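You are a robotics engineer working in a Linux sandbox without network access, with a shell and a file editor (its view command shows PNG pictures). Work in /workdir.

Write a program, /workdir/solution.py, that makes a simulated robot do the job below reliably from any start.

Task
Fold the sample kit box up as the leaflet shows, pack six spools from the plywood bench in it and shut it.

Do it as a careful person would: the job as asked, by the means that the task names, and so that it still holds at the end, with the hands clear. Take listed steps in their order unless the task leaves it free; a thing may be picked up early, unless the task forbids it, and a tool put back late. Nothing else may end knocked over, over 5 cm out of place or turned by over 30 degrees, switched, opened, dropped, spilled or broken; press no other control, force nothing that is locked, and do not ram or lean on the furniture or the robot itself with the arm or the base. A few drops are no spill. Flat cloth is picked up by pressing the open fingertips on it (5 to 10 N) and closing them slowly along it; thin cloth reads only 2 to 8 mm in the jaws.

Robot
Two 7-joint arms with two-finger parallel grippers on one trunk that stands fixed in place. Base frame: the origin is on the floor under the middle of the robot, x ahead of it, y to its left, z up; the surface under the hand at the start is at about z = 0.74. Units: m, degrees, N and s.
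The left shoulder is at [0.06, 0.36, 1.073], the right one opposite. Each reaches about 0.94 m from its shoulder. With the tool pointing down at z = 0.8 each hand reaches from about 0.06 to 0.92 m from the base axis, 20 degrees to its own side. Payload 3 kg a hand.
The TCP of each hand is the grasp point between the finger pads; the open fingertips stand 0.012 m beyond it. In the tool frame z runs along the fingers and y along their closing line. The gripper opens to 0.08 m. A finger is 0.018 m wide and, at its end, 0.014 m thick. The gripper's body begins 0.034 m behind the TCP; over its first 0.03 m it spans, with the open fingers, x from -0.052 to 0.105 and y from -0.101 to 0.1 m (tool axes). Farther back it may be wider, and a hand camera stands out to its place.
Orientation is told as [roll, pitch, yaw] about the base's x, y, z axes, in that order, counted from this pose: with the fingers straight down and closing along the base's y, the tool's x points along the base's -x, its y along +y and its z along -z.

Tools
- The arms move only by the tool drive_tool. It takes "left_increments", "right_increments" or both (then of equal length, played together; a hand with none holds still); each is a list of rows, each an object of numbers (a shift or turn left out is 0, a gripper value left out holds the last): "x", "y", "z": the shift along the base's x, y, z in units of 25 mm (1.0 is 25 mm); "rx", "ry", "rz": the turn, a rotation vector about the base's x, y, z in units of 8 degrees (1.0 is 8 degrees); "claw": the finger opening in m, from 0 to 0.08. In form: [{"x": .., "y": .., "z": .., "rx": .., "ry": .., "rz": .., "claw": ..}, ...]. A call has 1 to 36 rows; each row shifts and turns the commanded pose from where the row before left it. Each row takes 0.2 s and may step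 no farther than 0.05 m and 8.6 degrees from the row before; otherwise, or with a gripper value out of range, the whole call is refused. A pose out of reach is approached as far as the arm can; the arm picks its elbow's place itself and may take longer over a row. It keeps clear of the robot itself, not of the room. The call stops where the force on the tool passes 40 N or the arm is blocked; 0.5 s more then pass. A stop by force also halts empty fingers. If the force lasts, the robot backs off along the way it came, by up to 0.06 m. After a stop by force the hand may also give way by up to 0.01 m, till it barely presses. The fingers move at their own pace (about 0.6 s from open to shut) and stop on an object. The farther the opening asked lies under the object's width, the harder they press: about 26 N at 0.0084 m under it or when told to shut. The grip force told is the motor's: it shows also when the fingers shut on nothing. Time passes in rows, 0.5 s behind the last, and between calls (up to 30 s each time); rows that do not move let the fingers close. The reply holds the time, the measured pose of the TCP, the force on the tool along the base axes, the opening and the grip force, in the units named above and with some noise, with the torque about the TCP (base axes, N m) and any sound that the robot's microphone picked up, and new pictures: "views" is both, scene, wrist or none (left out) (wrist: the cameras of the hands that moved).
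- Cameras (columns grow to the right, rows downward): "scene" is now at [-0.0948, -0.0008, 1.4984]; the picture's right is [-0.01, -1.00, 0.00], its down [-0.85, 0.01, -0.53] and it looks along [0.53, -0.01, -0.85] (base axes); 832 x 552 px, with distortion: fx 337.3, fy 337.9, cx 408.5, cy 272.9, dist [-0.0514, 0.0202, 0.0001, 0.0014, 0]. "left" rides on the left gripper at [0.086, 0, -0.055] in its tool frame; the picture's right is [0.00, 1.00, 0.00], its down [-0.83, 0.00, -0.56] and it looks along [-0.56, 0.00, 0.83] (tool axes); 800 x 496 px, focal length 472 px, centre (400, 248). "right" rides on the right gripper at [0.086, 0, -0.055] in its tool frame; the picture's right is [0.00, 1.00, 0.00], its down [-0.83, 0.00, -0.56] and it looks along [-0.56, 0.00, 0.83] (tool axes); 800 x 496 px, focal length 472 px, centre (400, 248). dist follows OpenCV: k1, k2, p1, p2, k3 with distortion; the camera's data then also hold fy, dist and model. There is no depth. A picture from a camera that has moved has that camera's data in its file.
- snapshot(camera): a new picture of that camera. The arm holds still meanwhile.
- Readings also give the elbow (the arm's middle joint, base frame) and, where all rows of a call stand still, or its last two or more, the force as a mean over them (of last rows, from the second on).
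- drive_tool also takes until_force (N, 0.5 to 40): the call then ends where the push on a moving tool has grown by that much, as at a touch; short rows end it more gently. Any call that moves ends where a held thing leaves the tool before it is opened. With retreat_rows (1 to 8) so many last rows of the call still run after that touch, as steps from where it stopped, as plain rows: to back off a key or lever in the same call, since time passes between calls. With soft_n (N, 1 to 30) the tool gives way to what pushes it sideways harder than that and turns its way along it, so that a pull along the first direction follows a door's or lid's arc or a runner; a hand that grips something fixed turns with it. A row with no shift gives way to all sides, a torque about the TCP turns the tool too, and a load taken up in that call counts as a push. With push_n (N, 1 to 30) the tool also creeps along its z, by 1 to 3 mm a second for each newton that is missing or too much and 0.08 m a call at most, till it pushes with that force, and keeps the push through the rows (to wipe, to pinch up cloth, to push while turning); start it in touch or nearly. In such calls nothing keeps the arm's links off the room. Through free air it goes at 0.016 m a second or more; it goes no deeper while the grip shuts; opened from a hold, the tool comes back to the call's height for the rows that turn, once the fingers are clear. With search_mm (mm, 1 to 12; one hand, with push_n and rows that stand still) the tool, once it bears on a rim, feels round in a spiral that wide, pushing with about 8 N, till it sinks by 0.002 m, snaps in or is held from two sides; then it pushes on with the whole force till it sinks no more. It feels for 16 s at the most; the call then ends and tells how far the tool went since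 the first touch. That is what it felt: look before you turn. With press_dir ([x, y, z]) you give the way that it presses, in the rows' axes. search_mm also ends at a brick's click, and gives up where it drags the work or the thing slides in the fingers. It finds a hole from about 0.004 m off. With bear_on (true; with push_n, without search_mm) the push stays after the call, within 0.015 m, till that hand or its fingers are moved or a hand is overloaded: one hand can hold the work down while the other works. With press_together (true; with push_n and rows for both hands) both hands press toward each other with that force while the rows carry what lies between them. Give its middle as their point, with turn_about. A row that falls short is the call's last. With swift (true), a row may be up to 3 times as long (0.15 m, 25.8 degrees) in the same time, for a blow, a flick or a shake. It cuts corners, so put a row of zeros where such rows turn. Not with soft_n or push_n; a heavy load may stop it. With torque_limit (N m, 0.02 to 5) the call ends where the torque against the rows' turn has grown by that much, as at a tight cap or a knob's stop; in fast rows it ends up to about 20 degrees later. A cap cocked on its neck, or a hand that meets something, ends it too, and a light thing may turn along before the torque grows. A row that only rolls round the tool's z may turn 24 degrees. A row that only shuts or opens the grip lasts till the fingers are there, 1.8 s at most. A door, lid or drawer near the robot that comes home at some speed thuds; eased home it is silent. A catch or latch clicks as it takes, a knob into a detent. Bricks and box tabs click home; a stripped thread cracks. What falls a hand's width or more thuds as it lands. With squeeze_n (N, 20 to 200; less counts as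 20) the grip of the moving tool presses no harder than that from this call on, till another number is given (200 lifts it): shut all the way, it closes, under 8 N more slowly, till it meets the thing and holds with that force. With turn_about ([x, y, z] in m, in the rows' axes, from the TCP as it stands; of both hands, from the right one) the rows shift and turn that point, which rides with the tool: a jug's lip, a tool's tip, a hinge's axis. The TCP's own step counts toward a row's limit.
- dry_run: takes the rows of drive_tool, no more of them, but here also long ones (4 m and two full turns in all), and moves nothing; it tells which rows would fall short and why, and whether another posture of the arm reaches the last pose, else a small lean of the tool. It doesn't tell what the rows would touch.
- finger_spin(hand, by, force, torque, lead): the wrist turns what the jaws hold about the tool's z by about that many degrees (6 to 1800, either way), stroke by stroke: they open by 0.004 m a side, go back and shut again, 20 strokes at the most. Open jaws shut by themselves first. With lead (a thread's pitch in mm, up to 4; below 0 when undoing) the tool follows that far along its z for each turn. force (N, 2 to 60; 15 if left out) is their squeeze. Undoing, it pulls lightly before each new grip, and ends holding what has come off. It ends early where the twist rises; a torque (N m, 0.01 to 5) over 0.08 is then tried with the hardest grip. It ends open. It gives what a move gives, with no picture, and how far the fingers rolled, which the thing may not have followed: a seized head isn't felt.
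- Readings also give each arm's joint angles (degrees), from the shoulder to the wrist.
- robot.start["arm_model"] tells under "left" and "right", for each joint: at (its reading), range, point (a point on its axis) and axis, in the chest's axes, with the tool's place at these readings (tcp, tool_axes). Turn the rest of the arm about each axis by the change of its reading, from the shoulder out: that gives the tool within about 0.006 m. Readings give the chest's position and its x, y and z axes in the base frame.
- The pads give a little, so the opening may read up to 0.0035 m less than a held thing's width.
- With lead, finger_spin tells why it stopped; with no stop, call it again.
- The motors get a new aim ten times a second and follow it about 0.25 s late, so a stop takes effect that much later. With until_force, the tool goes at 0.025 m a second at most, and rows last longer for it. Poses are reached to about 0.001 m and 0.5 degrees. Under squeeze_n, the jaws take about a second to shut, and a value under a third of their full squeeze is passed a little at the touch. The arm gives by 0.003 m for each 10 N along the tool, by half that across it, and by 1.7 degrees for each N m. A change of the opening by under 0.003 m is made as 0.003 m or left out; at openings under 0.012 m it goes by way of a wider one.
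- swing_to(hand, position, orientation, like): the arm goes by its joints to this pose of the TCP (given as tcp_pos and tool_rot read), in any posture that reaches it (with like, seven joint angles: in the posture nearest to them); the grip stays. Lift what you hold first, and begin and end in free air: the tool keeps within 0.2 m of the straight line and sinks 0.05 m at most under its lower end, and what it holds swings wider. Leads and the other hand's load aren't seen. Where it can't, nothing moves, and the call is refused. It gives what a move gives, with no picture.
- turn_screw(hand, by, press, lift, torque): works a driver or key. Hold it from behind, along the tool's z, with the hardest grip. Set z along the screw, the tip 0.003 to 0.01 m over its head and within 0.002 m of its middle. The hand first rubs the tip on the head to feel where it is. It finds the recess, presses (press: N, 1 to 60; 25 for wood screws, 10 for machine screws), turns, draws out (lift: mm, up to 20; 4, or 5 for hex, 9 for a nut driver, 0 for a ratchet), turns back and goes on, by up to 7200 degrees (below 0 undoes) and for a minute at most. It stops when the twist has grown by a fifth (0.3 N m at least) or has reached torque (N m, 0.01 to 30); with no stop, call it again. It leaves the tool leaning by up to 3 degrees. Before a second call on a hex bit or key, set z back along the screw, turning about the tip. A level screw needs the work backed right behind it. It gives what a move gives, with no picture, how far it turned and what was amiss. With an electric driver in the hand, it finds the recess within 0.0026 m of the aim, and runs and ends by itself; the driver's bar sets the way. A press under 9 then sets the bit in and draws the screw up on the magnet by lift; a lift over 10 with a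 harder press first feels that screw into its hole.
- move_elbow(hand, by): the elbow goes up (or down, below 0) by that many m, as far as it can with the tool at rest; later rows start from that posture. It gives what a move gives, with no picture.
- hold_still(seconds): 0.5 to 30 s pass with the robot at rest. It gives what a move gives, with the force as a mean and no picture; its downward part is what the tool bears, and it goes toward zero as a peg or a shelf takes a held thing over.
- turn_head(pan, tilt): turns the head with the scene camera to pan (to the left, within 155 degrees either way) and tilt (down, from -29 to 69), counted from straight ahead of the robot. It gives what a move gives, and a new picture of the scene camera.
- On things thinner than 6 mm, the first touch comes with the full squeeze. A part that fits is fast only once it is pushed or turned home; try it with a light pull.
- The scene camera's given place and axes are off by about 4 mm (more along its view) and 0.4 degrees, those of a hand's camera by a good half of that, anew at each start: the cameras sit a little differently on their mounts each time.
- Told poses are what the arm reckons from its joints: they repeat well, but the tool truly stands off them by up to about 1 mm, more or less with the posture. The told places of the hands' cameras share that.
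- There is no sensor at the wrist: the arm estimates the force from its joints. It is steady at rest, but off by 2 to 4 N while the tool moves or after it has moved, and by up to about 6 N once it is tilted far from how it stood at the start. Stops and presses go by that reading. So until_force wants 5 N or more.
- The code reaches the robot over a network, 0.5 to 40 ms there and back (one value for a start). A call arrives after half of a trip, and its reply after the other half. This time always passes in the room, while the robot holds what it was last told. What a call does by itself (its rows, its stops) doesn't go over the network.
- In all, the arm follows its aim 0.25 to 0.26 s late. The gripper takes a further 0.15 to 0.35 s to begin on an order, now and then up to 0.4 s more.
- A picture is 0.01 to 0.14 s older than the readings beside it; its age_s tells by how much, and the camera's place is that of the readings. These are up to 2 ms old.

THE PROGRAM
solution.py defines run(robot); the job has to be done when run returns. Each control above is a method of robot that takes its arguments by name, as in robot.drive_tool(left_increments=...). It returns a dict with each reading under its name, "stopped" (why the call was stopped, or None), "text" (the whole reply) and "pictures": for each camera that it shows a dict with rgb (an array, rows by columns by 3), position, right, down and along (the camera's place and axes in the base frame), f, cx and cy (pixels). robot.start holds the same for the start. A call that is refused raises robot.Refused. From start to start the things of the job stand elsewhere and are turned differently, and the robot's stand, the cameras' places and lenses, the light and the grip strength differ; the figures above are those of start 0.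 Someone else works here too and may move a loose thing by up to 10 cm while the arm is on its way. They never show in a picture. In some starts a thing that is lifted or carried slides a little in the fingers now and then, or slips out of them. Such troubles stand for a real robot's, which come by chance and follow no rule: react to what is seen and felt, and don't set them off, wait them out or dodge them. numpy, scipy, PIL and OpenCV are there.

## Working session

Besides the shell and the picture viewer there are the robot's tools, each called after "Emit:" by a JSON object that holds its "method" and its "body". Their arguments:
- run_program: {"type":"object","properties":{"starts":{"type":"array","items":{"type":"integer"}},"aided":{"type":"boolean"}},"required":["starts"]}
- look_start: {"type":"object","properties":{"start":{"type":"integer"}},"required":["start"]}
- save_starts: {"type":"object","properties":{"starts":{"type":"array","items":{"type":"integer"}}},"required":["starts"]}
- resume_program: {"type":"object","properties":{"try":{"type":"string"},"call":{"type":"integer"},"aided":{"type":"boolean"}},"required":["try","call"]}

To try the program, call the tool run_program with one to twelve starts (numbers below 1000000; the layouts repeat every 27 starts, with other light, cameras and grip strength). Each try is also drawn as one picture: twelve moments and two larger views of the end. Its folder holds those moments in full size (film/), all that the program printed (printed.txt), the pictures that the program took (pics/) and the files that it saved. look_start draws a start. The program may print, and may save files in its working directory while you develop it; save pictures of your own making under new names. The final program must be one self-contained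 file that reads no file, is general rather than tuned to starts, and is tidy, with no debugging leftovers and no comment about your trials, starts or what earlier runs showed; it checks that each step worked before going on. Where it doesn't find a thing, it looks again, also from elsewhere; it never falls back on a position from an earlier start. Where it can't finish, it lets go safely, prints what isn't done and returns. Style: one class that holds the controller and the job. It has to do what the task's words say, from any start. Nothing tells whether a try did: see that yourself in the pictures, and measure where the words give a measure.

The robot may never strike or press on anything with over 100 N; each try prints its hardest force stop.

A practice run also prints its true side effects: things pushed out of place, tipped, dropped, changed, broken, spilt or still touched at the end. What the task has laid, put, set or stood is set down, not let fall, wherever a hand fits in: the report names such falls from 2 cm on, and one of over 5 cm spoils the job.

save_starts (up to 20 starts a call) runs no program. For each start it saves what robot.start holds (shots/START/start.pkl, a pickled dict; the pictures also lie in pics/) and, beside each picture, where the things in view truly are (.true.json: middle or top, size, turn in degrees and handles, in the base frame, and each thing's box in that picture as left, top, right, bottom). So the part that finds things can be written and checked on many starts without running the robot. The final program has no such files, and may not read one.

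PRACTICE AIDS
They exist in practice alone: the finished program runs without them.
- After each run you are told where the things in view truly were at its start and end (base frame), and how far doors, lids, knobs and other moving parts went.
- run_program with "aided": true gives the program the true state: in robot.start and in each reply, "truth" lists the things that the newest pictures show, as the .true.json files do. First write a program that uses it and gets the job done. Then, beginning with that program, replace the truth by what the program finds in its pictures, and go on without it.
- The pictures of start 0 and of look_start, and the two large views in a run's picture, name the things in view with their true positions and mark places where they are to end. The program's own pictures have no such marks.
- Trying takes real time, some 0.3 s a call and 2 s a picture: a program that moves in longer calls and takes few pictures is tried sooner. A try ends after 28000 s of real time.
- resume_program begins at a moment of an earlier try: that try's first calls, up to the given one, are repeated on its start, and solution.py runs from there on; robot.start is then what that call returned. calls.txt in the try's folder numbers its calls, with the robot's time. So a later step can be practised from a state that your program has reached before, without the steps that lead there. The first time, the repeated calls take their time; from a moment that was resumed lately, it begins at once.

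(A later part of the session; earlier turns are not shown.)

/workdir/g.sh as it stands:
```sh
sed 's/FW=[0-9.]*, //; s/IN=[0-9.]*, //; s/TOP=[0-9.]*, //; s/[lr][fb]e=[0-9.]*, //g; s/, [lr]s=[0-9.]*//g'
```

```bash
cd /workdir && ls && cat mk.sh && cat dev.py && cat e.py
```

```text
arm.py
dev.py
e.py
f.sh
flow.py
g.sh
k1.py
k2.py
k3.py
k4.py
k5.py
kin.py
lib.py
lid.py
mk.sh
mont.py
old_front.py
old_lid.py
old_lid2.py
pics
runs
shots
sim.py
solution.py
start0
steps.py
t1.py
t2.py
t3.py
t4.py
t5.py
tab.py
tmp
cat arm.py dev.py steps.py lid.py flow.py e.py | sed "s/views=.both./views=V/g" > solution.py
import numpy as np, os, sys, json
from scipy.spatial.transform import Rotation as Rot
np.set_printoptions(suppress=True,linewidth=200)
R0=np.diag([-1.,1,-1])
def rpy(r,p,y): return Rot.from_euler('xyz',[r,p,y],degrees=True).as_matrix()@R0
def rot(ax,a): return Rot.from_rotvec(np.radians(a)*np.array(ax,float)).as_matrix()
X,Y,Z=np.eye(3)
def AB(n): return n if ' ' not in n and n!='lid' else {'lid':'LID','lid flap':'FLAP','wall top':'TOP','inner wall':'IN','front wall':'FW','back wall':'BW'}.get(n,''.join(w[0] for w in n.split()))
class Abort(Exception): pass
class Log:
    "records every call and its readings"
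    def __init__(s,r): s._r=r; s.start=r.start; s.Refused=r.Refused; s.L=[('start',{},s.keep(r.start))]
    def keep(s,d): return {k:v for k,v in d.items() if k!='pictures'}
    def __getattr__(s,n):
        def f(**k):
            d=getattr(s._r,n)(**k); s.L.append((n,k,s.keep(d))); return d
        return f
    def save(s):
        import pickle; pickle.dump(s.L,open('log.pkl','wb'))
class C:
    def __init__(s,robot,o=(0.395,-0.0222),yaw=5.8):
        s.r=robot; s.last=robot.start; s.rec=[]
        s.cmd={h:s.pose(h) for h in ('left','right')}
        if isinstance(getattr(robot,'cmd',None),dict): s.cmd={h:(p.copy(),R@R0) for h,(p,R) in robot.cmd.items()}
        s.o=np.array([o[0],o[1],0.74]); s.B=rot(Z,yaw)
    def pose(s,h):
        return np.array(s.last[h+'_tcp_pos']), rpy(*s.last[h+'_tool_rot'])
    def tip(s,h):
        p,R=s.pose(h); return np.round(1000*s.B.T@(p+0.012*R[:,2]-s.o),1)
    def wrist(s,h):
        import pickle
        if not hasattr(s,'am'): s.am=s.r.start.get('arm_model') or pickle.load(open('/workdir/shots/0/start.pkl','rb'))['arm_model']
        m=s.am[h]; q=np.array(s.last[h+'_joint angles'])-m['at']; p=np.array(m['point'][4])
        for i in (3,2,1,0): p=rot(m['axis'][i],q[i])@(p-m['point'][i])+m['point'][i]
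        return np.round(1000*s.B.T@(p+s.last['chest position']-s.o)), np.round(1000*s.B.T@(s.last[h+'_elbow']-s.o)), np.round(s.last[h+'_joint angles'])
    def arms(s):
        if 'left_elbow' not in s.last: return
        for h in ('left','right'): print('     ',h,'wrist %s elbow %s q %s'%s.wrist(h))
    def force(s,h): return s.B.T@np.array(s.last[h+'_wrist_force'])
    def ang(s,n):
        for x in s.last.get('truth') or []:
            if 'now' in x and AB(x['name'][15:])==n: return x['now']
    def w(s,uvz,R):
        R=s.B@R
        return s.o+s.B@np.array(uvz)/1000-0.012*R[:,2],R
    def go(s,left=None,right=None,step=0.03,turn=7,hold=0,may_stop=False,tries=2,**k):
        # each: list of (uvz_mm of the tip, R in box frame, claw)
        P={h:p for h,p in (('left',left),('right',right)) if p}
        rows={h:[] for h in P}; way=[]
        for i in range(max(map(len,P.values()))):
            D={}; st=step; s.rec.append(('go',{h:p[min(i,len(p)-1)][:2] for h,p in P.items()}))
            for h,p in P.items():
                q=p[min(i,len(p)-1)]; t,R=s.w(q[0],q[1]); p0,Ra=s.cmd[h]; st=min(st,q[3]/1000) if len(q)>3 else st
                D[h]=(t-p0,Rot.from_matrix(R@Ra.T).as_rotvec(degrees=True),q[2] if len(q)>2 else None); s.cmd[h]=(t,R)
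            n=int(max(max(1,np.ceil(np.linalg.norm(d)/st-1e-6),np.ceil(np.linalg.norm(w)/turn)) for d,w,_ in D.values()))
            for h,(d,w,c) in D.items():
                row=dict(zip(['x','y','z','rx','ry','rz'],map(float,list(d/n/0.025)+list(w/n/8))))
                if c is not None: row['claw']=c/1000
                rows[h]+=[row]*n
            way+=[i]*n
        for h in rows: rows[h]+=[{}]*hold
        way+=[way[-1]]*hold; N=len(way)
        for a in range(0,N,36):
            kk=dict(k)
            if a+36<N: kk.pop('views',None)
            s.last=s.r.drive_tool(**{h+'_increments':r[a:a+36] for h,r in rows.items()},**kk)
            if s.last['stopped'] or 'out of reach' in s.last['text']:
                print('STOP',s.last['stopped']); old=dict(s.cmd)
                for h in s.cmd: s.cmd[h]=s.pose(h)
                if 'left the tool' in s.last['stopped'] and tries:
                    i=way[a+int(s.last['stopped'].split('row ')[1].split()[0])-1]; s.rep()
                    Q={h:P[h][min(i,len(P[h])-1):] if h in P else [(1000*s.B.T@(old[h][0]+0.012*old[h][1][:,2]-s.o),s.B.T@old[h][1],None,3)] for h in old}
                    return s.go(**Q,step=step,turn=turn,hold=hold,tries=tries-1,**k)
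                if not may_stop: s.rep(); s.arms(); s.snap('scene'); raise Abort
                break
        s.rep(P)
        return s.last
    def swing(s,h,t,R,psi):
        p,Rr=s.w(t,R)
        if 'left_joint angles' not in s.last: s.go(**{h:[(t,R)]},turn=8.5); s.rec[-1]+=(psi,); return
        q=solve(Arm(h),p,Rr,psi)
        s.last=s.r.swing_to(hand=h,position=p.tolist(),orientation=Rot.from_matrix(Rr@R0).as_euler('xyz',degrees=True).tolist(),like=q.tolist())
        s.cmd[h]=(p,Rr); s.rep([h]); print('   like',q.round(),'got',s.last[h+'_joint angles'])
    def label(s,n): s.rec.append(('label',n)); print('==',n)
    def clear(s):
        if 'left_joint angles' not in s.last: return ''
        D=between(*[caps(Arm(h),np.array(s.last[h+'_joint angles'])) for h in ('left','right')]); D[10:,10:]=1
        return '%d %s/%s'%amin(D)
    def rep(s,hs=('left','right')):
        L=s.last
        extra=[l for l in L['text'].split('\n') if not l.startswith(('t:','left_','right_','chest','head','left joints','right joints','stops so far','stopped in'))]
        print('t%.1f'%L['t'],*['%s tip%s F%s o%.1f'%(h[0],s.tip(h),np.round(s.B.T@L[h+'_wrist_force'],1),L[h+'_opening']*1000) for h in hs],*['(%s F%s)'%(h[0],np.round(s.B.T@L[h+'_wrist_force'])) for h in ('left','right') if h not in hs and np.linalg.norm(L[h+'_wrist_force'])>8],*extra,s.clear())
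        if L.get('pictures'): s.truth()
    def sync(s):
        T={x['name']:x for x in s.last.get('truth') or []}
        b=T.get('sample kit box')
        if not b: print('no box seen'); return
        a=b['yaw']+90
        if 'pivot' in T.get('sample kit box left side',{}) and 'sample kit box right side' in T:
            P=[(n,np.array(T['sample kit box '+n]['pivot'][:2]),np.array(q)/1000) for n,q in (('left side',(0,94)),('right side',(0,-94)),('front wall',(-71.5,0)),('back wall',(71.5,0))) if 'sample kit box '+n in T]
            p=np.array([x[1] for x in P]); q=np.array([x[2] for x in P]); p=p-p.mean(0); q=q-q.mean(0)
            a=(a+np.degrees(np.arctan2((q[:,0]*p[:,1]-q[:,1]*p[:,0]).sum(),(p*q).sum())))/2
        s.o=np.array([*b['centre'][:2],0.74]); s.B=rot(Z,a)
    def truth(s):
        T=s.last.get('truth') or []
        if isinstance(T,dict): T=T.get('things',T)
        out=[]
        for x in T:
            if 'now' in x and abs(x['now'])<0.5: continue
            if 'now' in x: out.append('%s=%.1f'%(AB(x['name'][15:]),x['now']))
            elif x['name']=='sample kit box': out.append('BOX %s %s t%s'%(x['centre'],x['yaw'],x['tilt']))
        print('   ',', '.join(sorted(out)))
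    def snap(s,c):
        s.last={**s.last,**s.r.snapshot(camera=c)}; s.truth()
    def wait(s,t):
        while t>0: s.last=s.r.hold_still(seconds=min(t,30)); t-=30
def hand(yaw,lean=0,axis=X): return rot(axis,lean)@rpy(0,0,yaw)
V='both'
def run(robot):
    c=C(robot,(0.396,-0.015),7); h='left'; g=1
    try:
        c.cmd['right']=c.w(*floor('right',-30)[-1][:2]); c.cmd['right']=c.pose('right')
        R=fork(h); z=44.5+52
        def F(s,w,gap): return (np.array([71.5-w+gap/2,g*(89.6-s),z]),R,gap)
        def B(a,r,lean,clear):
            w=r*sd(a)-1.35*cd(a); return F(-r*cd(a)-1.35*sd(a)+1,w+lean,w+1.35+clear)
        p=B(145,23,0,0)
        mv(c,h,[B(100,22,5,14),B(110,22,4,10),B(120,23,3,6),B(130,23,2,2),B(138,23,1,0),p],step=0.003,views='both')
        mv(c,h,[(p[0],R,x) for x in (10,0,0)],views='both')
        mv(c,h,[F(17,30,60),F(17,35,80),F(17,35,80),F(-45,35,80)],views='both')
        c.label('shut'); c.go(right=rise(c,'right',90),left=[((100,200,220),fork('left'),0)]); c.snap('scene'); c.sync(); shut(c,'left')
    except Abort: print('abort')
```

```bash
cd /workdir && cat steps.py && cat lid.py && cat flow.py
```

```text
def hand(yaw,lean=0,axis=X): return rot(axis,lean)@rpy(0,0,yaw)
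OTHER={'left':'right','right':'left'}; SG={'left':1,'right':-1}
def sd(a): return np.sin(np.radians(a))
def cd(a): return np.cos(np.radians(a))
def at(off,p,R):
    "tip centre such that the tool-frame offset (mm from the tip centre) lies at p"
    return np.array(p,float)-R@np.array(off,float)
def corner(R,d,gap=0):
    "offset of the square finger edge that faces direction d"
    return (0,np.sign(R[:,1]@d)*(14+gap/2),0)
def mv(c,h,path,**k): return c.go(**{h:path},**k)
def thin(h,lean=10): return hand(-90*SG[h],-SG[h]*lean)
def press(h,u,v,depth=9,R=None,claw=50):
    if R is None: R=thin(h,12)
    return [((u,v,65),R,claw),((u,v,9),R,claw,20),((u,v,3),R,claw,1.5),((u,v,4-depth),R,claw,2)]
def rise(c,h,z=70):
    R=c.B.T@c.cmd[h][1]; t=c.tip(h)
    return [((t[0],t[1],t[2]+2),R),((t[0],t[1],z),R)]
def edge(c,h,p,d,R,also={},force=5.5):
    "p: point of the card's edge, d: inward direction. Leaves the finger bearing on it; returns the edge found and the table's height"
    p=np.array([p[0],p[1],0.]); o=p-d*19
    c.go(**{h:[(o+Z*65,R,0),(o+Z*8,R,0,20),(o+Z*2,R,0,1.5),(o-Z*2,R,0,0.8)]},**also)
    z0=c.tip(h)[2]; z=z0-0.5
    mv(c,h,[(o+d+Z*z,R,0)])
    F0=c.force(h)@d; s=-14
    for i in range(7):
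        mv(c,h,[(p+d*s+Z*z,R,0,2)])
        F=F0-c.force(h)@d
        if F>force: break
        s+=min((force+2.5-F)/3.3,2)
    else: raise Abort
    return p+d*((c.tip(h)-p)@d+14),z-0.5
def side(c,h,u0=0):
    g=SG[h]; o=OTHER[h]; R=hand(0)
    e,z0=edge(c,h,(u0,g*137.4),-g*Y,R,{o:press(o,0,-g*50)}); e=abs(e[1]); print('edge',e,z0)
    def P(a,r,Rr,off=1.35,dz=0): return (at(corner(Rr,-g*Y),(u0,g*(e-43.4+r*cd(a)+off*sd(a)),z0+1.35+r*sd(a)-off*cd(a)+dz),Rr),Rr,0)
    mv(c,h,[P(a,39.9,R,0.65) for a in range(3,40,3)],step=0.004,views='wrist')
    if c.ang(h[0]+'s')<25: raise Abort
    mv(c,h,[P(24,45,R),P(12,46,R),P(3,46,R)],step=0.01)
    path=[P(a,42.4,R,dz=-np.interp(a,(12,50,80),(7,5,9))) for a in range(12,81,6)]
    def W(a): return P(a,33,hand(0,-g*np.interp(a,(80,120),(0,18))))
    def now():
        t=c.tip(h)+c.B.T@c.pose(h)[1]@corner(W(150)[1],-g*Y); return np.degrees(np.arctan2(t[2]-z0-1.35,g*t[1]-e+43.4))+2.3
    mv(c,h,path+[W(a) for a in (90,100,110,120,128,133,138,143,148,152,155)],step=0.007); print('angle',now())
    c.wait(4); print('angle',now()); c.wait(6); print('angle',now()); c.snap(h)
    mv(c,h,[W(135),W(120),W(100),((u0,g*135,40),R,0),((u0,g*150,75),R,0)],step=0.02)
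def ear(c,h,d,end=148):
    g=SG[h]; r=40 if d>0 else 45; z=26
    def P(a,claw,dv=0,dz=0):
        return (np.array([d*(68.3+r*cd(a)),g*(94+dv-r*sd(a)),z+dz]),hand(-g*(a if d>0 else 180-a)),claw)
    mv(c,h,[P(0,44,16,40),P(0,44,16),P(0,30,10),P(0,14,4),P(0,0,2),P(0,0,1),P(0,0,0)],turn=8.5)
    mv(c,h,[P(a,0) for a in np.linspace(0,end,19)[1:]],turn=8.5,views='wrist'); c.wait(4)
    mv(c,h,[P(a,0) for a in np.linspace(end,100,8)[1:]]+[P(100,16)]*3+[P(100,16,0,40)],turn=8.5,views='wrist')
def chain(a,b,b2,r,off=1.35):
    p=np.array([-71.5,1.35])
    for L,t in ((43.2,a),(6.5,a+b),(r,a+b+b2)): p=p+L*np.array([-cd(t),sd(t)])
    return p+off*np.array([-sd(t),-cd(t)])
def E(a,b,out=0,low=11): return chain(a,b,b,41.5+out)-[0,low]
def front(c,h):
    g=SG[h]; o=OTHER[h]; R=hand(-90*g); v=g*50; H=hand(0,28,Y); G=40
    c.swing(o,(50,-g*8,110),H,60); c.swing(h,(-145,g*70,110),R,30)
    e,z0=edge(c,h,(-163,v),X,R,{o:[((50,-g*8,z+2),H,30,st) for z,st in ((60,30),(9,20),(3,1.5),(-6,2))]}); du=e[0]+163.2; print('edge',e,z0)
    def Q(p,gap=0): return (np.array([p[0]+du-14-gap/2,v,p[1]+z0]),R,gap)
    mv(c,h,[Q(chain(a,min(a*0.7,12),min(a*0.6,11),np.interp(a,(0,25),(38.3,40)),0.65)) for a in list(np.arange(1,15,1.5))+list(range(16,57,3))],step=0.007,hold=3,views='both')
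    if c.ang('FW')<30: raise Abort
    p=chain(55,12,11,40,0.65); R=thin(h,12)
    mv(c,h,[Q(p+[-8,2]),Q(p+[-24,0]),Q(E(19,0,9)+[0,30]),Q(E(19,0,9))],step=0.02,views='both')
    mv(c,h,[Q(E(a,b,-1),min(G,max(0,2*(a-40)))) for a,b in ((19,2),(22,4),(26,7),(32,9),(38,10),(44,10),(50,10),(56,10),(62,10),(68,11))]+[Q(chain(a,b,10,32),G) for a,b in ((74,12),(80,13),(86,14),(90,17))],step=0.007,views='both')
    mv(c,h,[Q(chain(90,b,14,r),G) for b,r in ((24,32),(32,33),(40,34))],step=0.007,views='both')
    mv(c,h,[Q(chain(90,b,14,r),G) for b,r in ((50,35),(60,36),(68,37),(76,38))],step=0.007,views='both')
    def S(f,r,clear):
        p=chain(90,90,f,r); u0=-72.85-clear
        return (np.array([(p[0]+u0)/2+du,v,p[1]+z0]),R,p[0]-u0)
    mv(c,h,[S(0,27,3),S(10,28,3),S(20,29,2)],step=0.003,views='both')
    mv(c,h,[S(30,30,1),S(40,30,0),S(50,30,0)],step=0.003,views='both')
    mv(c,h,[S(58,30,0),S(66,30,0),S(74,30,0),S(82,30,0)],step=0.002,views='both')
    p=S(90,30,0)[0]
    mv(c,h,[(p,R,0)],hold=5,views='both'); c.wait(2)
    mv(c,h,[(p,R,24)],hold=4); mv(c,h,[(p+[0,0,60],R,24)],views='both')
    mv(c,o,rise(c,o),views='both')
def back(h): return hand(-90*SG[h],-12,Y)
def walls(c,snap):
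    side(c,'right')
    c.go(right=[((0,-150,75),thin('right'),50)],left=rise(c,'left')); c.go(left=[((0,160,75),hand(0),0)]); snap()
    side(c,'left'); c.go(right=rise(c,'right')+[((-115,-78,70),back('right'),0)]); snap(); c.go(right=press('right',-115,-78,8,back('right'),0))
    ear(c,'left',1); c.go(left=[((30,120,66),hand(-110),30)]); ear(c,'left',-1)
    c.go(right=rise(c,'right')+[((-60,-160,70),thin('right'),30),((60,-160,70),hand(0),30)],left=[((0,90,70),thin('left'),50)]); snap(); c.go(left=press('left',170,80,7))
    ear(c,'right',1); ear(c,'right',-1); c.go(left=rise(c,'left'),right=[((-100,-100,75),hand(90),0)]); snap()
def lidp(b,lam,l,w=0):
    "(u,z) of the point l along the lid and w off its inner side"
    t=b+lam
    return np.array([71.5+43.2*cd(b)+l*cd(t)-w*sd(t),1.35+43.2*sd(b)+l*sd(t)+w*cd(t)])
def floor(h,u=0,depth=8): 
    g=SG[h]; R=hand(0,-9,Y)
    return [((u,g*12,z),R,70,st) for z,st in ((70,30),(9,20),(3,1.5),(4-depth,2))]
def fork(h,t=85,yaw=0): return rot(Z,SG[h]*yaw)@hand(90*SG[h],-SG[h]*t)
def behind(h,b,v=110,l0=52):
    u,z=lidp(b,np.interp(b,(30,90),(5,8)),np.interp(b,(40,90),(66,l0)),-1.35)
    return (np.array([u+14,SG[h]*v,z-9*np.interp(b,(70,90),(1,0))]),fork(h,np.interp(b,(40,70),(72,85)),np.interp(b,(40,80),(22,0))),0)
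def raise_lid(c,a,tilt=23):
    b=OTHER[a]; g=SG[a]; K=np.array([-72.85,0,0])
    def B(phi,claw,dz=0):
        T=rot(Y,-phi); return (K+T@(np.array([-68.3,-g*10,20+dz])-K),T@thin(b,10),claw)
    p=B(0,30,70); q=behind(a,46,165); c.swing(b,p[0],p[1],60); c.swing(a,q[0]+Z*70,q[1],15)
    c.go(**{b:[B(0,30,45),B(0,30),B(0,16),B(0,0),B(0,0),B(0,0),B(0,0)],a:[q]},views='both')
    mv(c,b,[B(p,0,0.5) for p in np.linspace(0,tilt,7)],views='both')
    mv(c,a,[behind(a,46)],views='both')
    S=np.linspace(0,1,9)[1:]
    c.go(**{b:[B(tilt*(1-s),0,-3*s**4) for s in S],a:[behind(a,46+4*s) for s in S]},step=0.01,views='both')
    mv(c,a,[behind(a,t) for t in np.linspace(50,94,9)],step=0.012,views='both'); c.wait(3)
    mv(c,a,[behind(a,t) for t in np.linspace(90,38,6)],step=0.02,views='both')
    mv(c,b,[B(0,0),B(0,30),B(0,30),B(0,30),B(0,30,70)],views='both')
def catch(c,h,b0=38):
    p=floor(OTHER[h],-30)[0]; c.swing(OTHER[h],np.add(p[0],(0,0,40)),p[1],20); c.snap('scene'); c.sync()
    p=behind(h,b0,160); path=[behind(h,b0)]
    if c.cmd[h][1][2,2]<-0.6: c.swing(h,p[0]+Z*70,p[1],15); path=[p]+path
    c.go(**{h:path,OTHER[h]:floor(OTHER[h],-30)},views='both')
def wing(c,h,b0=38,end=156,l0=52):
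    g=SG[h]
    mv(c,h,[behind(h,b) for b in np.linspace(b0,90,9)],step=0.012,views='both')
    R=fork(h); z=44.5+l0
    def F(s,w,gap): return (np.array([71.5-w+gap/2,g*(89.6-s),z]),R,gap)
    def A(a,r,lean,gap): return F(-r*cd(a)-1.35*sd(a),r*sd(a)-1.35*cd(a)+lean-14,gap)
    mv(c,h,[F(-29,-8,0)]+[A(a,r,lean,gap) for a,r,lean,gap in ((12,29,10,0),(25,29,10,0),(38,30,10,10),(50,31,9,20),(62,32,8,30),(74,33,7,40),(85,34,6,40))],step=0.004,views='both')
    def B(a,r,lean,clear):
        w=r*sd(a)-1.35*cd(a); return F(-r*cd(a)-1.35*sd(a)+1,w+lean,w+1.35+clear)
    p=B(145,23,0,0)
    mv(c,h,[B(100,22,5,14),B(110,22,4,10),B(120,23,3,6),B(130,23,2,2),B(138,23,1,0),p],step=0.003,views='both')
    mv(c,h,[(p[0],R,x) for x in (10,0,0)],views='both')
    mv(c,h,[F(17,30,60),F(17,35,80),F(17,35,80),F(-45,35,80)],views='both')
def let_go(c,h,claw=30,z=100):
    t=c.tip(h); R=c.B.T@c.cmd[h][1]; mv(c,h,[(t,R,None),(t,R,claw),(t,R,claw),(t,R,claw),((t[0],t[1],z),R,claw)],views='both')
def clamp(c,a,t0=38):
    "the open fork lifts the lid by its flat wing and grips it upright"
    g=SG[a]
    def K(t,gap,v=92):
        u,z=lidp(t,0,108,-1.35); return (np.array([u-gap/2,g*v,z-9*np.interp(t,(70,86),(1,0))]),fork(a),gap)
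    if c.cmd[a][1][2,2]<-0.6: p=K(t0,80,165); c.swing(a,p[0]+Z*50,p[1],15)
    mv(c,a,[K(t0,80,160),K(t0,80)],views='both')
    p=(np.array([79,g*85,151.]),fork(a),0)
    mv(c,a,[K(t,80) for t in np.linspace(t0,70,5)]+[K(78,50,88),K(85,20,85),p],step=0.012,hold=4,views='both')
def flap(c,h,end=96):
    v=-SG[h]*64; R=thin(h,12); H=np.array([79,177.])
    def U(p): return np.array([p[0],v,p[1]])
    def d(a): return np.array([cd(a),sd(a)])
    def on(f,r): return H+r*d(90+f)+1.35*d(f)
    def A(f,r,gap=0,out=0,up=0): return (U(on(f,r)+[14+gap/2+out,up]),R,gap)
    p=A(0,28,0,10,45); c.swing(h,p[0],p[1],30)
    mv(c,h,[A(0,28,0,10)],views='both')
    mv(c,h,[A(f,r,gap) for f,r,gap in ((12,28,0),(25,28,0),(38,29,10),(50,30,20))],step=0.004,views='both')
    mv(c,h,[A(f,r,gap) for f,r,gap in ((62,31,30),(74,33,40),(85,34,40))],step=0.004,views='both')
    def B(f,r,clear):
        p=on(f,r); gap=H[0]+1.35+clear-p[0]; return (U(p+[gap/2,-1]),R,gap)
    mv(c,h,[B(90,24,16),B(end,24,16)],step=0.003,views='both'); c.wait(4); c.snap('scene')
    p=B(end,24,16)[0]
    mv(c,h,[(p+[-10,0,14],R,55),(p+[-20,0,26],R,80),(p+[-20,0,30],R,80),(p+[-20,0,60],R,80)],views='both')
def shut(c,a,G=48):
    b=OTHER[a]; g=SG[a]; v=-g*20
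    def d(x): return np.array([cd(x),sd(x)])
    def U(p,gap,tau): 
        p=p-d(tau)*gap/2; return (np.array([p[0],v,p[1]]),rot(Y,-tau)@thin(a,0),gap)
    def A(t,out=0,up=0):
        p=lidp(t,0,133,-1.35)-d(90)*np.interp(t,(50,70),(3,14)) if t<=90 else lidp(90,t-90,np.interp(t,(90,150),(119,115)),-1.35)
        return U(p+[out,up],70,np.interp(t,(120,157),(0,4)))
    def V(t,f,r,du=0,dz=0):
        p=lidp(90,t-90,133)+r*d(t+f)+1.35*d(t+f-90); q=lidp(90,t-90,0,-1.35)
        tau=np.degrees(np.arcsin((q-p)@d(t-90)/G))+t-180
        return U(p+G*d(tau)+[du,dz],G,tau)
    H=fork(b,58)
    def Wl(z,st=30): return ((-76,-g*86,z),H,0,st)
    p=Wl(110); c.swing(b,p[0],p[1],20); p=A(50,25,70); c.swing(a,(170,g*110,270),p[1],25); mv(c,a,[(p[0]+[0,0,40],p[1],70),p])
    c.go(**{a:[A(50,25)],b:[Wl(60),Wl(54,2),Wl(47,2)]},views='both')
    mv(c,a,[A(t) for t in list(np.linspace(50,90,7))+[97,104,111,118,125,132]],step=0.012,views='both')
    mv(c,a,[A(t) for t in (139,146,153,157)],step=0.012,views='both')
    K=fork(b,62,-12)
    mv(c,b,[Wl(55,3),((-76,-g*140,75),H,0),((0,-g*160,70),K,0),((105,-g*140,55),K,0),((105,-g*66,37),K,0)]); c.snap('scene'); c.sync()
    def Bk(d): return ((87-d,-g*66,37),K,0)
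    mv(c,b,[Bk(0)],step=0.004)
    p=V(157,55,27)
    mv(c,a,[p,p,V(157,65,27),V(157,75,27,1)],step=0.003,views='both')
    c.go(**{a:[V(157,85,26,2),V(158,95,25,3,-1),V(159,108,24,4,-2)],b:[Bk(1),Bk(2),Bk(3)]},step=0.003,views='both')
    p=V(168,105,19,4,-2)
    mv(c,a,[V(162,108,23,4,-2),V(165,107,21,4,-2),p],step=0.003,views='both')
    c.go(**{a:[(p[0]+[-8,0,0],p[1],G)],b:[Bk(0)]},step=0.003,views='both')
    def W(z,gap=80,tau=0): return U(np.array([-17,z]),gap,tau)
    mv(c,a,[W(59,56,9),W(56,64,6),W(53,72,3),W(51)],step=0.005,views='both')
    mv(c,a,[W(39)],step=0.003,views='both'); c.wait(8)
    mv(c,b,[Bk(-15),((105,-g*150,70),K,0)],views='both')
    mv(c,a,[W(50),W(60),W(100)],step=0.005,views='both'); c.wait(5); c.snap('scene')
def lid_up(c,a):
    b=OTHER[a]; g=SG[a]
    c.label('raise'); raise_lid(c,a); c.label('wing1'); catch(c,a); wing(c,a)
def wing2(c,b):
    a=OTHER[b]; g=SG[b]
    c.label('swap'); c.go(**{b:rise(c,b,100)+[((70,g*200,190),hand(0),0)],a:[((60,-g*190,170),fork(a),70)]},views='both')
    p=floor(a,-30)[0]; c.swing(a,np.add(p[0],(0,0,40)),p[1],20); c.snap('scene'); c.sync(); mv(c,a,floor(a,-30))
    c.label('clamp'); clamp(c,b); mv(c,a,rise(c,a,70)+[((-60,-g*40,150),hand(0),0),((-50,-g*20,260),hand(0),0)],views='both')
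    c.label('flap'); flap(c,a)
    wing2b(c,b)
def wing2b(c,b):
    a=OTHER[b]; g=SG[b]; p=floor(a,-30)[0]
    c.label('wing2'); mv(c,a,[((-60,-g*20,250),thin(a,12),70)]); c.swing(a,np.add(p[0],(-10,0,70)),p[1],20); c.snap('scene'); c.sync(); mv(c,a,floor(a,-30))
    t=c.tip(b); R=fork(b); mv(c,b,[(t,R,80),(t+[40,0,-5],R,80),((165,g*98,100),R,80),((165,g*160,100),R,80),behind(b,38,160),behind(b,38)],views='both')
    c.snap('scene'); c.sync(); wing(c,b)
```

```bash
cd /workdir && cat runs/042_start0/printed.txt | sh g.sh | tail -50; tail -25 runs/042_start0/calls.txt | cut -c1-150; cat arm.py
```

```text
STOP stopped in row 12 (left hand): the held thing left the tool; the commanded pose is now the measured one
t328.8 l tip[66.7 70.9 95.6] F[5.8 1.4 3.8] o16.6 r tip[-28.9 -11.8   4.6] F[-1.1 -1.   2.5] o69.8 96 hand/l7
    BOX [0.391, -0.025, 0.742] -79.0 t0, BW=76.8, FLAP=64.0, LID=8.6, llw=138.0
t329.6 l tip[64.6 71.  96.5] F[6.  1.5 3. ] o16.6 r tip[-29.1 -11.3   4.7] F[-0.1 -2.4  4.2] o69.8 96 hand/l7
    BOX [0.39, -0.025, 0.742] -79.0 t0, BW=77.5, FLAP=64.0, LID=8.5, llw=137.6, rlw=85.3
t335.7 l tip[64.5 70.9 96.3] F[6.2 0.1 3.2] o4.2 95 hand/l7
    BOX [0.39, -0.025, 0.742] -79.0 t0, BW=80.8, FLAP=64.0, LID=8.7, llw=172.0
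t337.5 l tip[ 76.2 134.2  97.2] F[ 5.  -0.8  3.9] o80.0 156 l7/hand
    BOX [0.388, -0.024, 0.741] -77.0 t0, BW=45.6, llw=100.8
== shut
t339.6 l tip[ 99.8 199.6 220.5] F[ 4.1 -0.9  2.3] o0.0 r tip[-29.7 -11.1  89.5] F[-0.1 -0.7 -1.1] o70.1 227 hand/l7
    BOX [0.388, -0.024, 0.741] -77.0 t0, BW=45.6
t343.6 r tip[-75.8 -86.1 110.1] F[-0.   1.3 -0.7] o70.1 410 l7/cam
   like [-62.  20.  78. 161.  74.  40.  23.] got [-61.2, 19.4, 77.3, 160.4, 75.0, 40.8, 22.5]
t347.0 l tip[169.8 109.1 270.5] F[0.7 0.7 0.3] o0.0 274 hand/cap
   like [-61.  24.  93. 125. -28.  59. -30.] got [-61.1, 23.2, 92.8, 125.3, -27.5, 59.0, -30.2]
t348.9 l tip[175.6 -20.6 202.5] F[0.  1.5 1.5] o69.8 163 hand/cap
Traceback (most recent call last):
  File "solution.py", line 403, in run
    c.label('shut'); c.go(right=rise(c,'right',90),left=[((100,200,220),fork('left'),0)]); c.snap('scene'); c.sync(); shut(c,'left')
                                                                                                                      ~~~~^^^^^^^^^^
  File "solution.py", line 357, in shut
    c.go(**{a:[A(50,25)],b:[Wl(60),Wl(54,2),Wl(47,2)]},views=V)
    ~~~~^^^^^^^^^^^^^^^^^^^^^^^^^^^^^^^^^^^^^^^^^^^^^^^^^^^^^^^
  File "solution.py", line 134, in go
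    s.last=s.r.drive_tool(**{h+'_increments':r[a:a+36] for h,r in rows.items()},**kk)
           ~~~~~~~~~~~~~~^^^^^^^^^^^^^^^^^^^^^^^^^^^^^^^^^^^^^^^^^^^^^^^^^^^^^^^^^^^^
AttributeError: 'function' object has no attribute 'tolist'
113 294.3 s swing_to
114 295.3 s drive_tool
115 297.4 s drive_tool
116 299.1 s drive_tool
117 300.9 s drive_tool
118 305.4 s hold_still
119 305.4 s snapshot
120 306.8 s drive_tool
121 308.3 s drive_tool
122 311.6 s swing_to
123 311.6 s snapshot
124 315.2 s drive_tool
125 318.7 s drive_tool
126 318.7 s snapshot
127 321.3 s drive_tool
128 325.0 s drive_tool
129 328.8 s drive_tool
130 329.6 s drive_tool
131 335.7 s drive_tool
132 337.5 s drive_tool
133 339.6 s drive_tool
134 339.6 s snapshot
135 343.6 s swing_to
136 347.0 s swing_to
137 348.9 s drive_tool
import numpy as np, pickle
from scipy.spatial.transform import Rotation as Rot
AM=pickle.load(open('/workdir/shots/0/start.pkl','rb'))['arm_model']; CH=np.array([0,0,1.073])
def rv(w):
    t=np.linalg.norm(w)
    if t<1e-12: return np.eye(3)
    k=w/t; K=np.array([[0,-k[2],k[1]],[k[2],0,-k[0]],[-k[1],k[0],0]]); return np.eye(3)+np.sin(t)*K+(1-np.cos(t))*K@K
class Arm:
    def __init__(s,h):
        m=AM[h]; s.h=h; s.at=np.array(m['at']); s.P=np.array(m['point'])+CH; s.A=np.array(m['axis']); s.A/=np.linalg.norm(s.A,axis=1)[:,None]
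        s.tcp=np.array(m['tcp'])+CH; s.R=np.array(m['tool_axes']).T; s.lim=np.array(m['range'])
    def fk(s,q):
        R=np.eye(3); t=np.zeros(3); P=[]; A=[]
        for i,d in enumerate(np.radians(q-s.at)):
            p=R@s.P[i]+t; a=R@s.A[i]; P.append(p); A.append(a); M=rv(a*d); R=M@R; t=M@(t-p)+p
        return R@s.tcp+t,R@s.R,np.array(P),np.array(A)
    def jac(s,q):
        p,R,P,A=s.fk(q); return p,R,np.vstack([np.cross(A,p-P).T,A.T])
    def ik(s,q,p1,R1,n=3):
        for _ in range(n):
            p,R,J=s.jac(q); e=np.r_[p1-p,Rot.from_matrix(R1@R.T).as_rotvec()]
            q=q+np.degrees(J.T@np.linalg.solve(J@J.T+1e-5*np.eye(6),e))
        return q
def segd(a0,a1,b0,b1):
    "distances between all pairs of segments (n,3),(m,3)"
    d1=(a1-a0)[:,None]; d2=(b1-b0)[None]; r=a0[:,None]-b0[None]
    a=(d1*d1).sum(-1)+1e-12; e=(d2*d2).sum(-1)+1e-12; f=(d2*r).sum(-1); c=(d1*r).sum(-1); b=(d1*d2).sum(-1)
    s=np.clip((b*f-c*e)/(a*e-b*b+1e-14),0,1); t=np.clip((b*s+f)/e,0,1); s=np.clip((b*t-c)/a,0,1)
    return np.linalg.norm(r+d1*s[...,None]-d2*t[...,None],axis=-1)
NAMES=['base','l1','l2','upper','elbow','fore','plate','cap','l6','l7','hand','cam']
def caps(arm,q,par=None):
    p,R,P,A=arm.fk(q); z=R[:,2]; S=P[1]; E=P[3]; W=P[4]; F=P[6]
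    f=A[4]*np.sign(A[4]@(W-E)); g=1 if arm.h=='right' else -1; y=A[5]*g
    F=p-z*((p-W)@z); up=A[2]*np.sign(A[2]@(E-S)); Z=np.array([0,0,1.])
    C=[(S-Z*0.3,S-Z*0.15,0.065),(S-Z*0.15,S,0.06),(S-A[1]*0.065,S+A[1]*0.065,0.06),(S+up*0.05,S+up*0.25,0.06),(E-A[3]*0.06,E+A[3]*0.06,0.06),(W-f*0.33,W-f*0.21,0.058),
       (W-f*0.2+y*0.06,W+y*0.09,0.036),(W+y*0.06,W+y*0.07,0.05),(W+y*0.02,W-y*0.02,0.048),(F-z*0.045,F+z*0.09,0.046),(p-z*0.072-R[:,1]*0.072,p-z*0.072+R[:,1]*0.072,0.032),(p-z*0.062-R[:,0]*0.035,p-z*0.06+R[:,0]*0.088,0.02)]
    return np.array([c[0] for c in C]),np.array([c[1] for c in C]),np.array([c[2] for c in C])
def between(ca,cb):
    return segd(ca[0],ca[1],cb[0],cb[1])-ca[2][:,None]-cb[2][None]
def amin(D,ia=0,ib=0):
    i,j=np.unravel_index(D.argmin(),D.shape); return round(1000*D[i,j]),NAMES[i+ia],NAMES[j+ib]
def swivel(arm,q):
    p,R,P,A=arm.fk(q); S,E,W=P[1],P[3],P[4]; a=(W-S)/np.linalg.norm(W-S); up=np.array([0,0,1.])-a*a[2]; up/=np.linalg.norm(up)
    out=np.cross(up,a)*(1 if arm.h=='left' else -1)
    return np.degrees(np.arctan2((E-S)@out,(E-S)@up))
def track(arm,q,p1,R1,psi=None,n=None):
    "straight move to a pose; with psi, the elbow is steered to that swivel on the way"
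    p0,R0,_,_=arm.fk(q); w=Rot.from_matrix(R1@R0.T).as_rotvec(); s0=swivel(arm,q)
    n=n or int(max(np.linalg.norm(p1-p0)/0.02,np.linalg.norm(w)/0.1,0 if psi is None else abs(psi-s0)/4))+1
    for i in range(1,n+1):
        p=p0+(p1-p0)*i/n; R=rv(w*i/n)@R0; q=arm.ik(q,p,R,2)
        if psi is not None:
            N=np.linalg.svd(arm.jac(q)[2])[2][-1]; s=swivel(arm,q); d=(swivel(arm,q+N*0.1)-s)/0.1
            q=arm.ik(q+N*np.clip((s0+(psi-s0)*i/n-s)/d,-15,15),p,R,2)
    return q
def solve(arm,p,R,psi):
    "the posture (elbow at swivel psi, wrist unflipped) that reaches the pose"
    q=track(arm,arm.at.copy(),p-R[:,2]*0.21+[0,0,-0.21],arm.R,psi)
    for _ in range(3):
        p0,R0,P,A=arm.fk(q); z=R[:,2]; f=A[4]*np.sign(A[4]@(P[4]-P[3]))
        y=np.cross(f,z); y/=np.linalg.norm(y)
        y0=A[5]*np.sign(arm.A[5]@np.cross(arm.P[4]-arm.P[3],arm.R[:,2])); q[4]+=np.degrees(np.arctan2(A[4]@np.cross(y0,y),y0@y))
        p0,R0,P,A=arm.fk(q); q[5]+=np.degrees(np.arctan2(A[5]@np.cross(R0[:,2],z),R0[:,2]@z))
        p0,R0,P,A=arm.fk(q); q[6]+=np.degrees(np.arctan2(A[6]@np.cross(R0[:,0],R[:,0]),R0[:,0]@R[:,0]))
        q=track(arm,q,p,R,psi)
    mid=arm.lim.mean(1)
    Q=[(k-mid+180)%360-180+mid for k in (q,q*[1,-1,1,1,1,1,1]+[180,0,180,0,0,0,0])]
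    return min(Q,key=lambda k:max(abs(k[0]),abs(k[2])))
```

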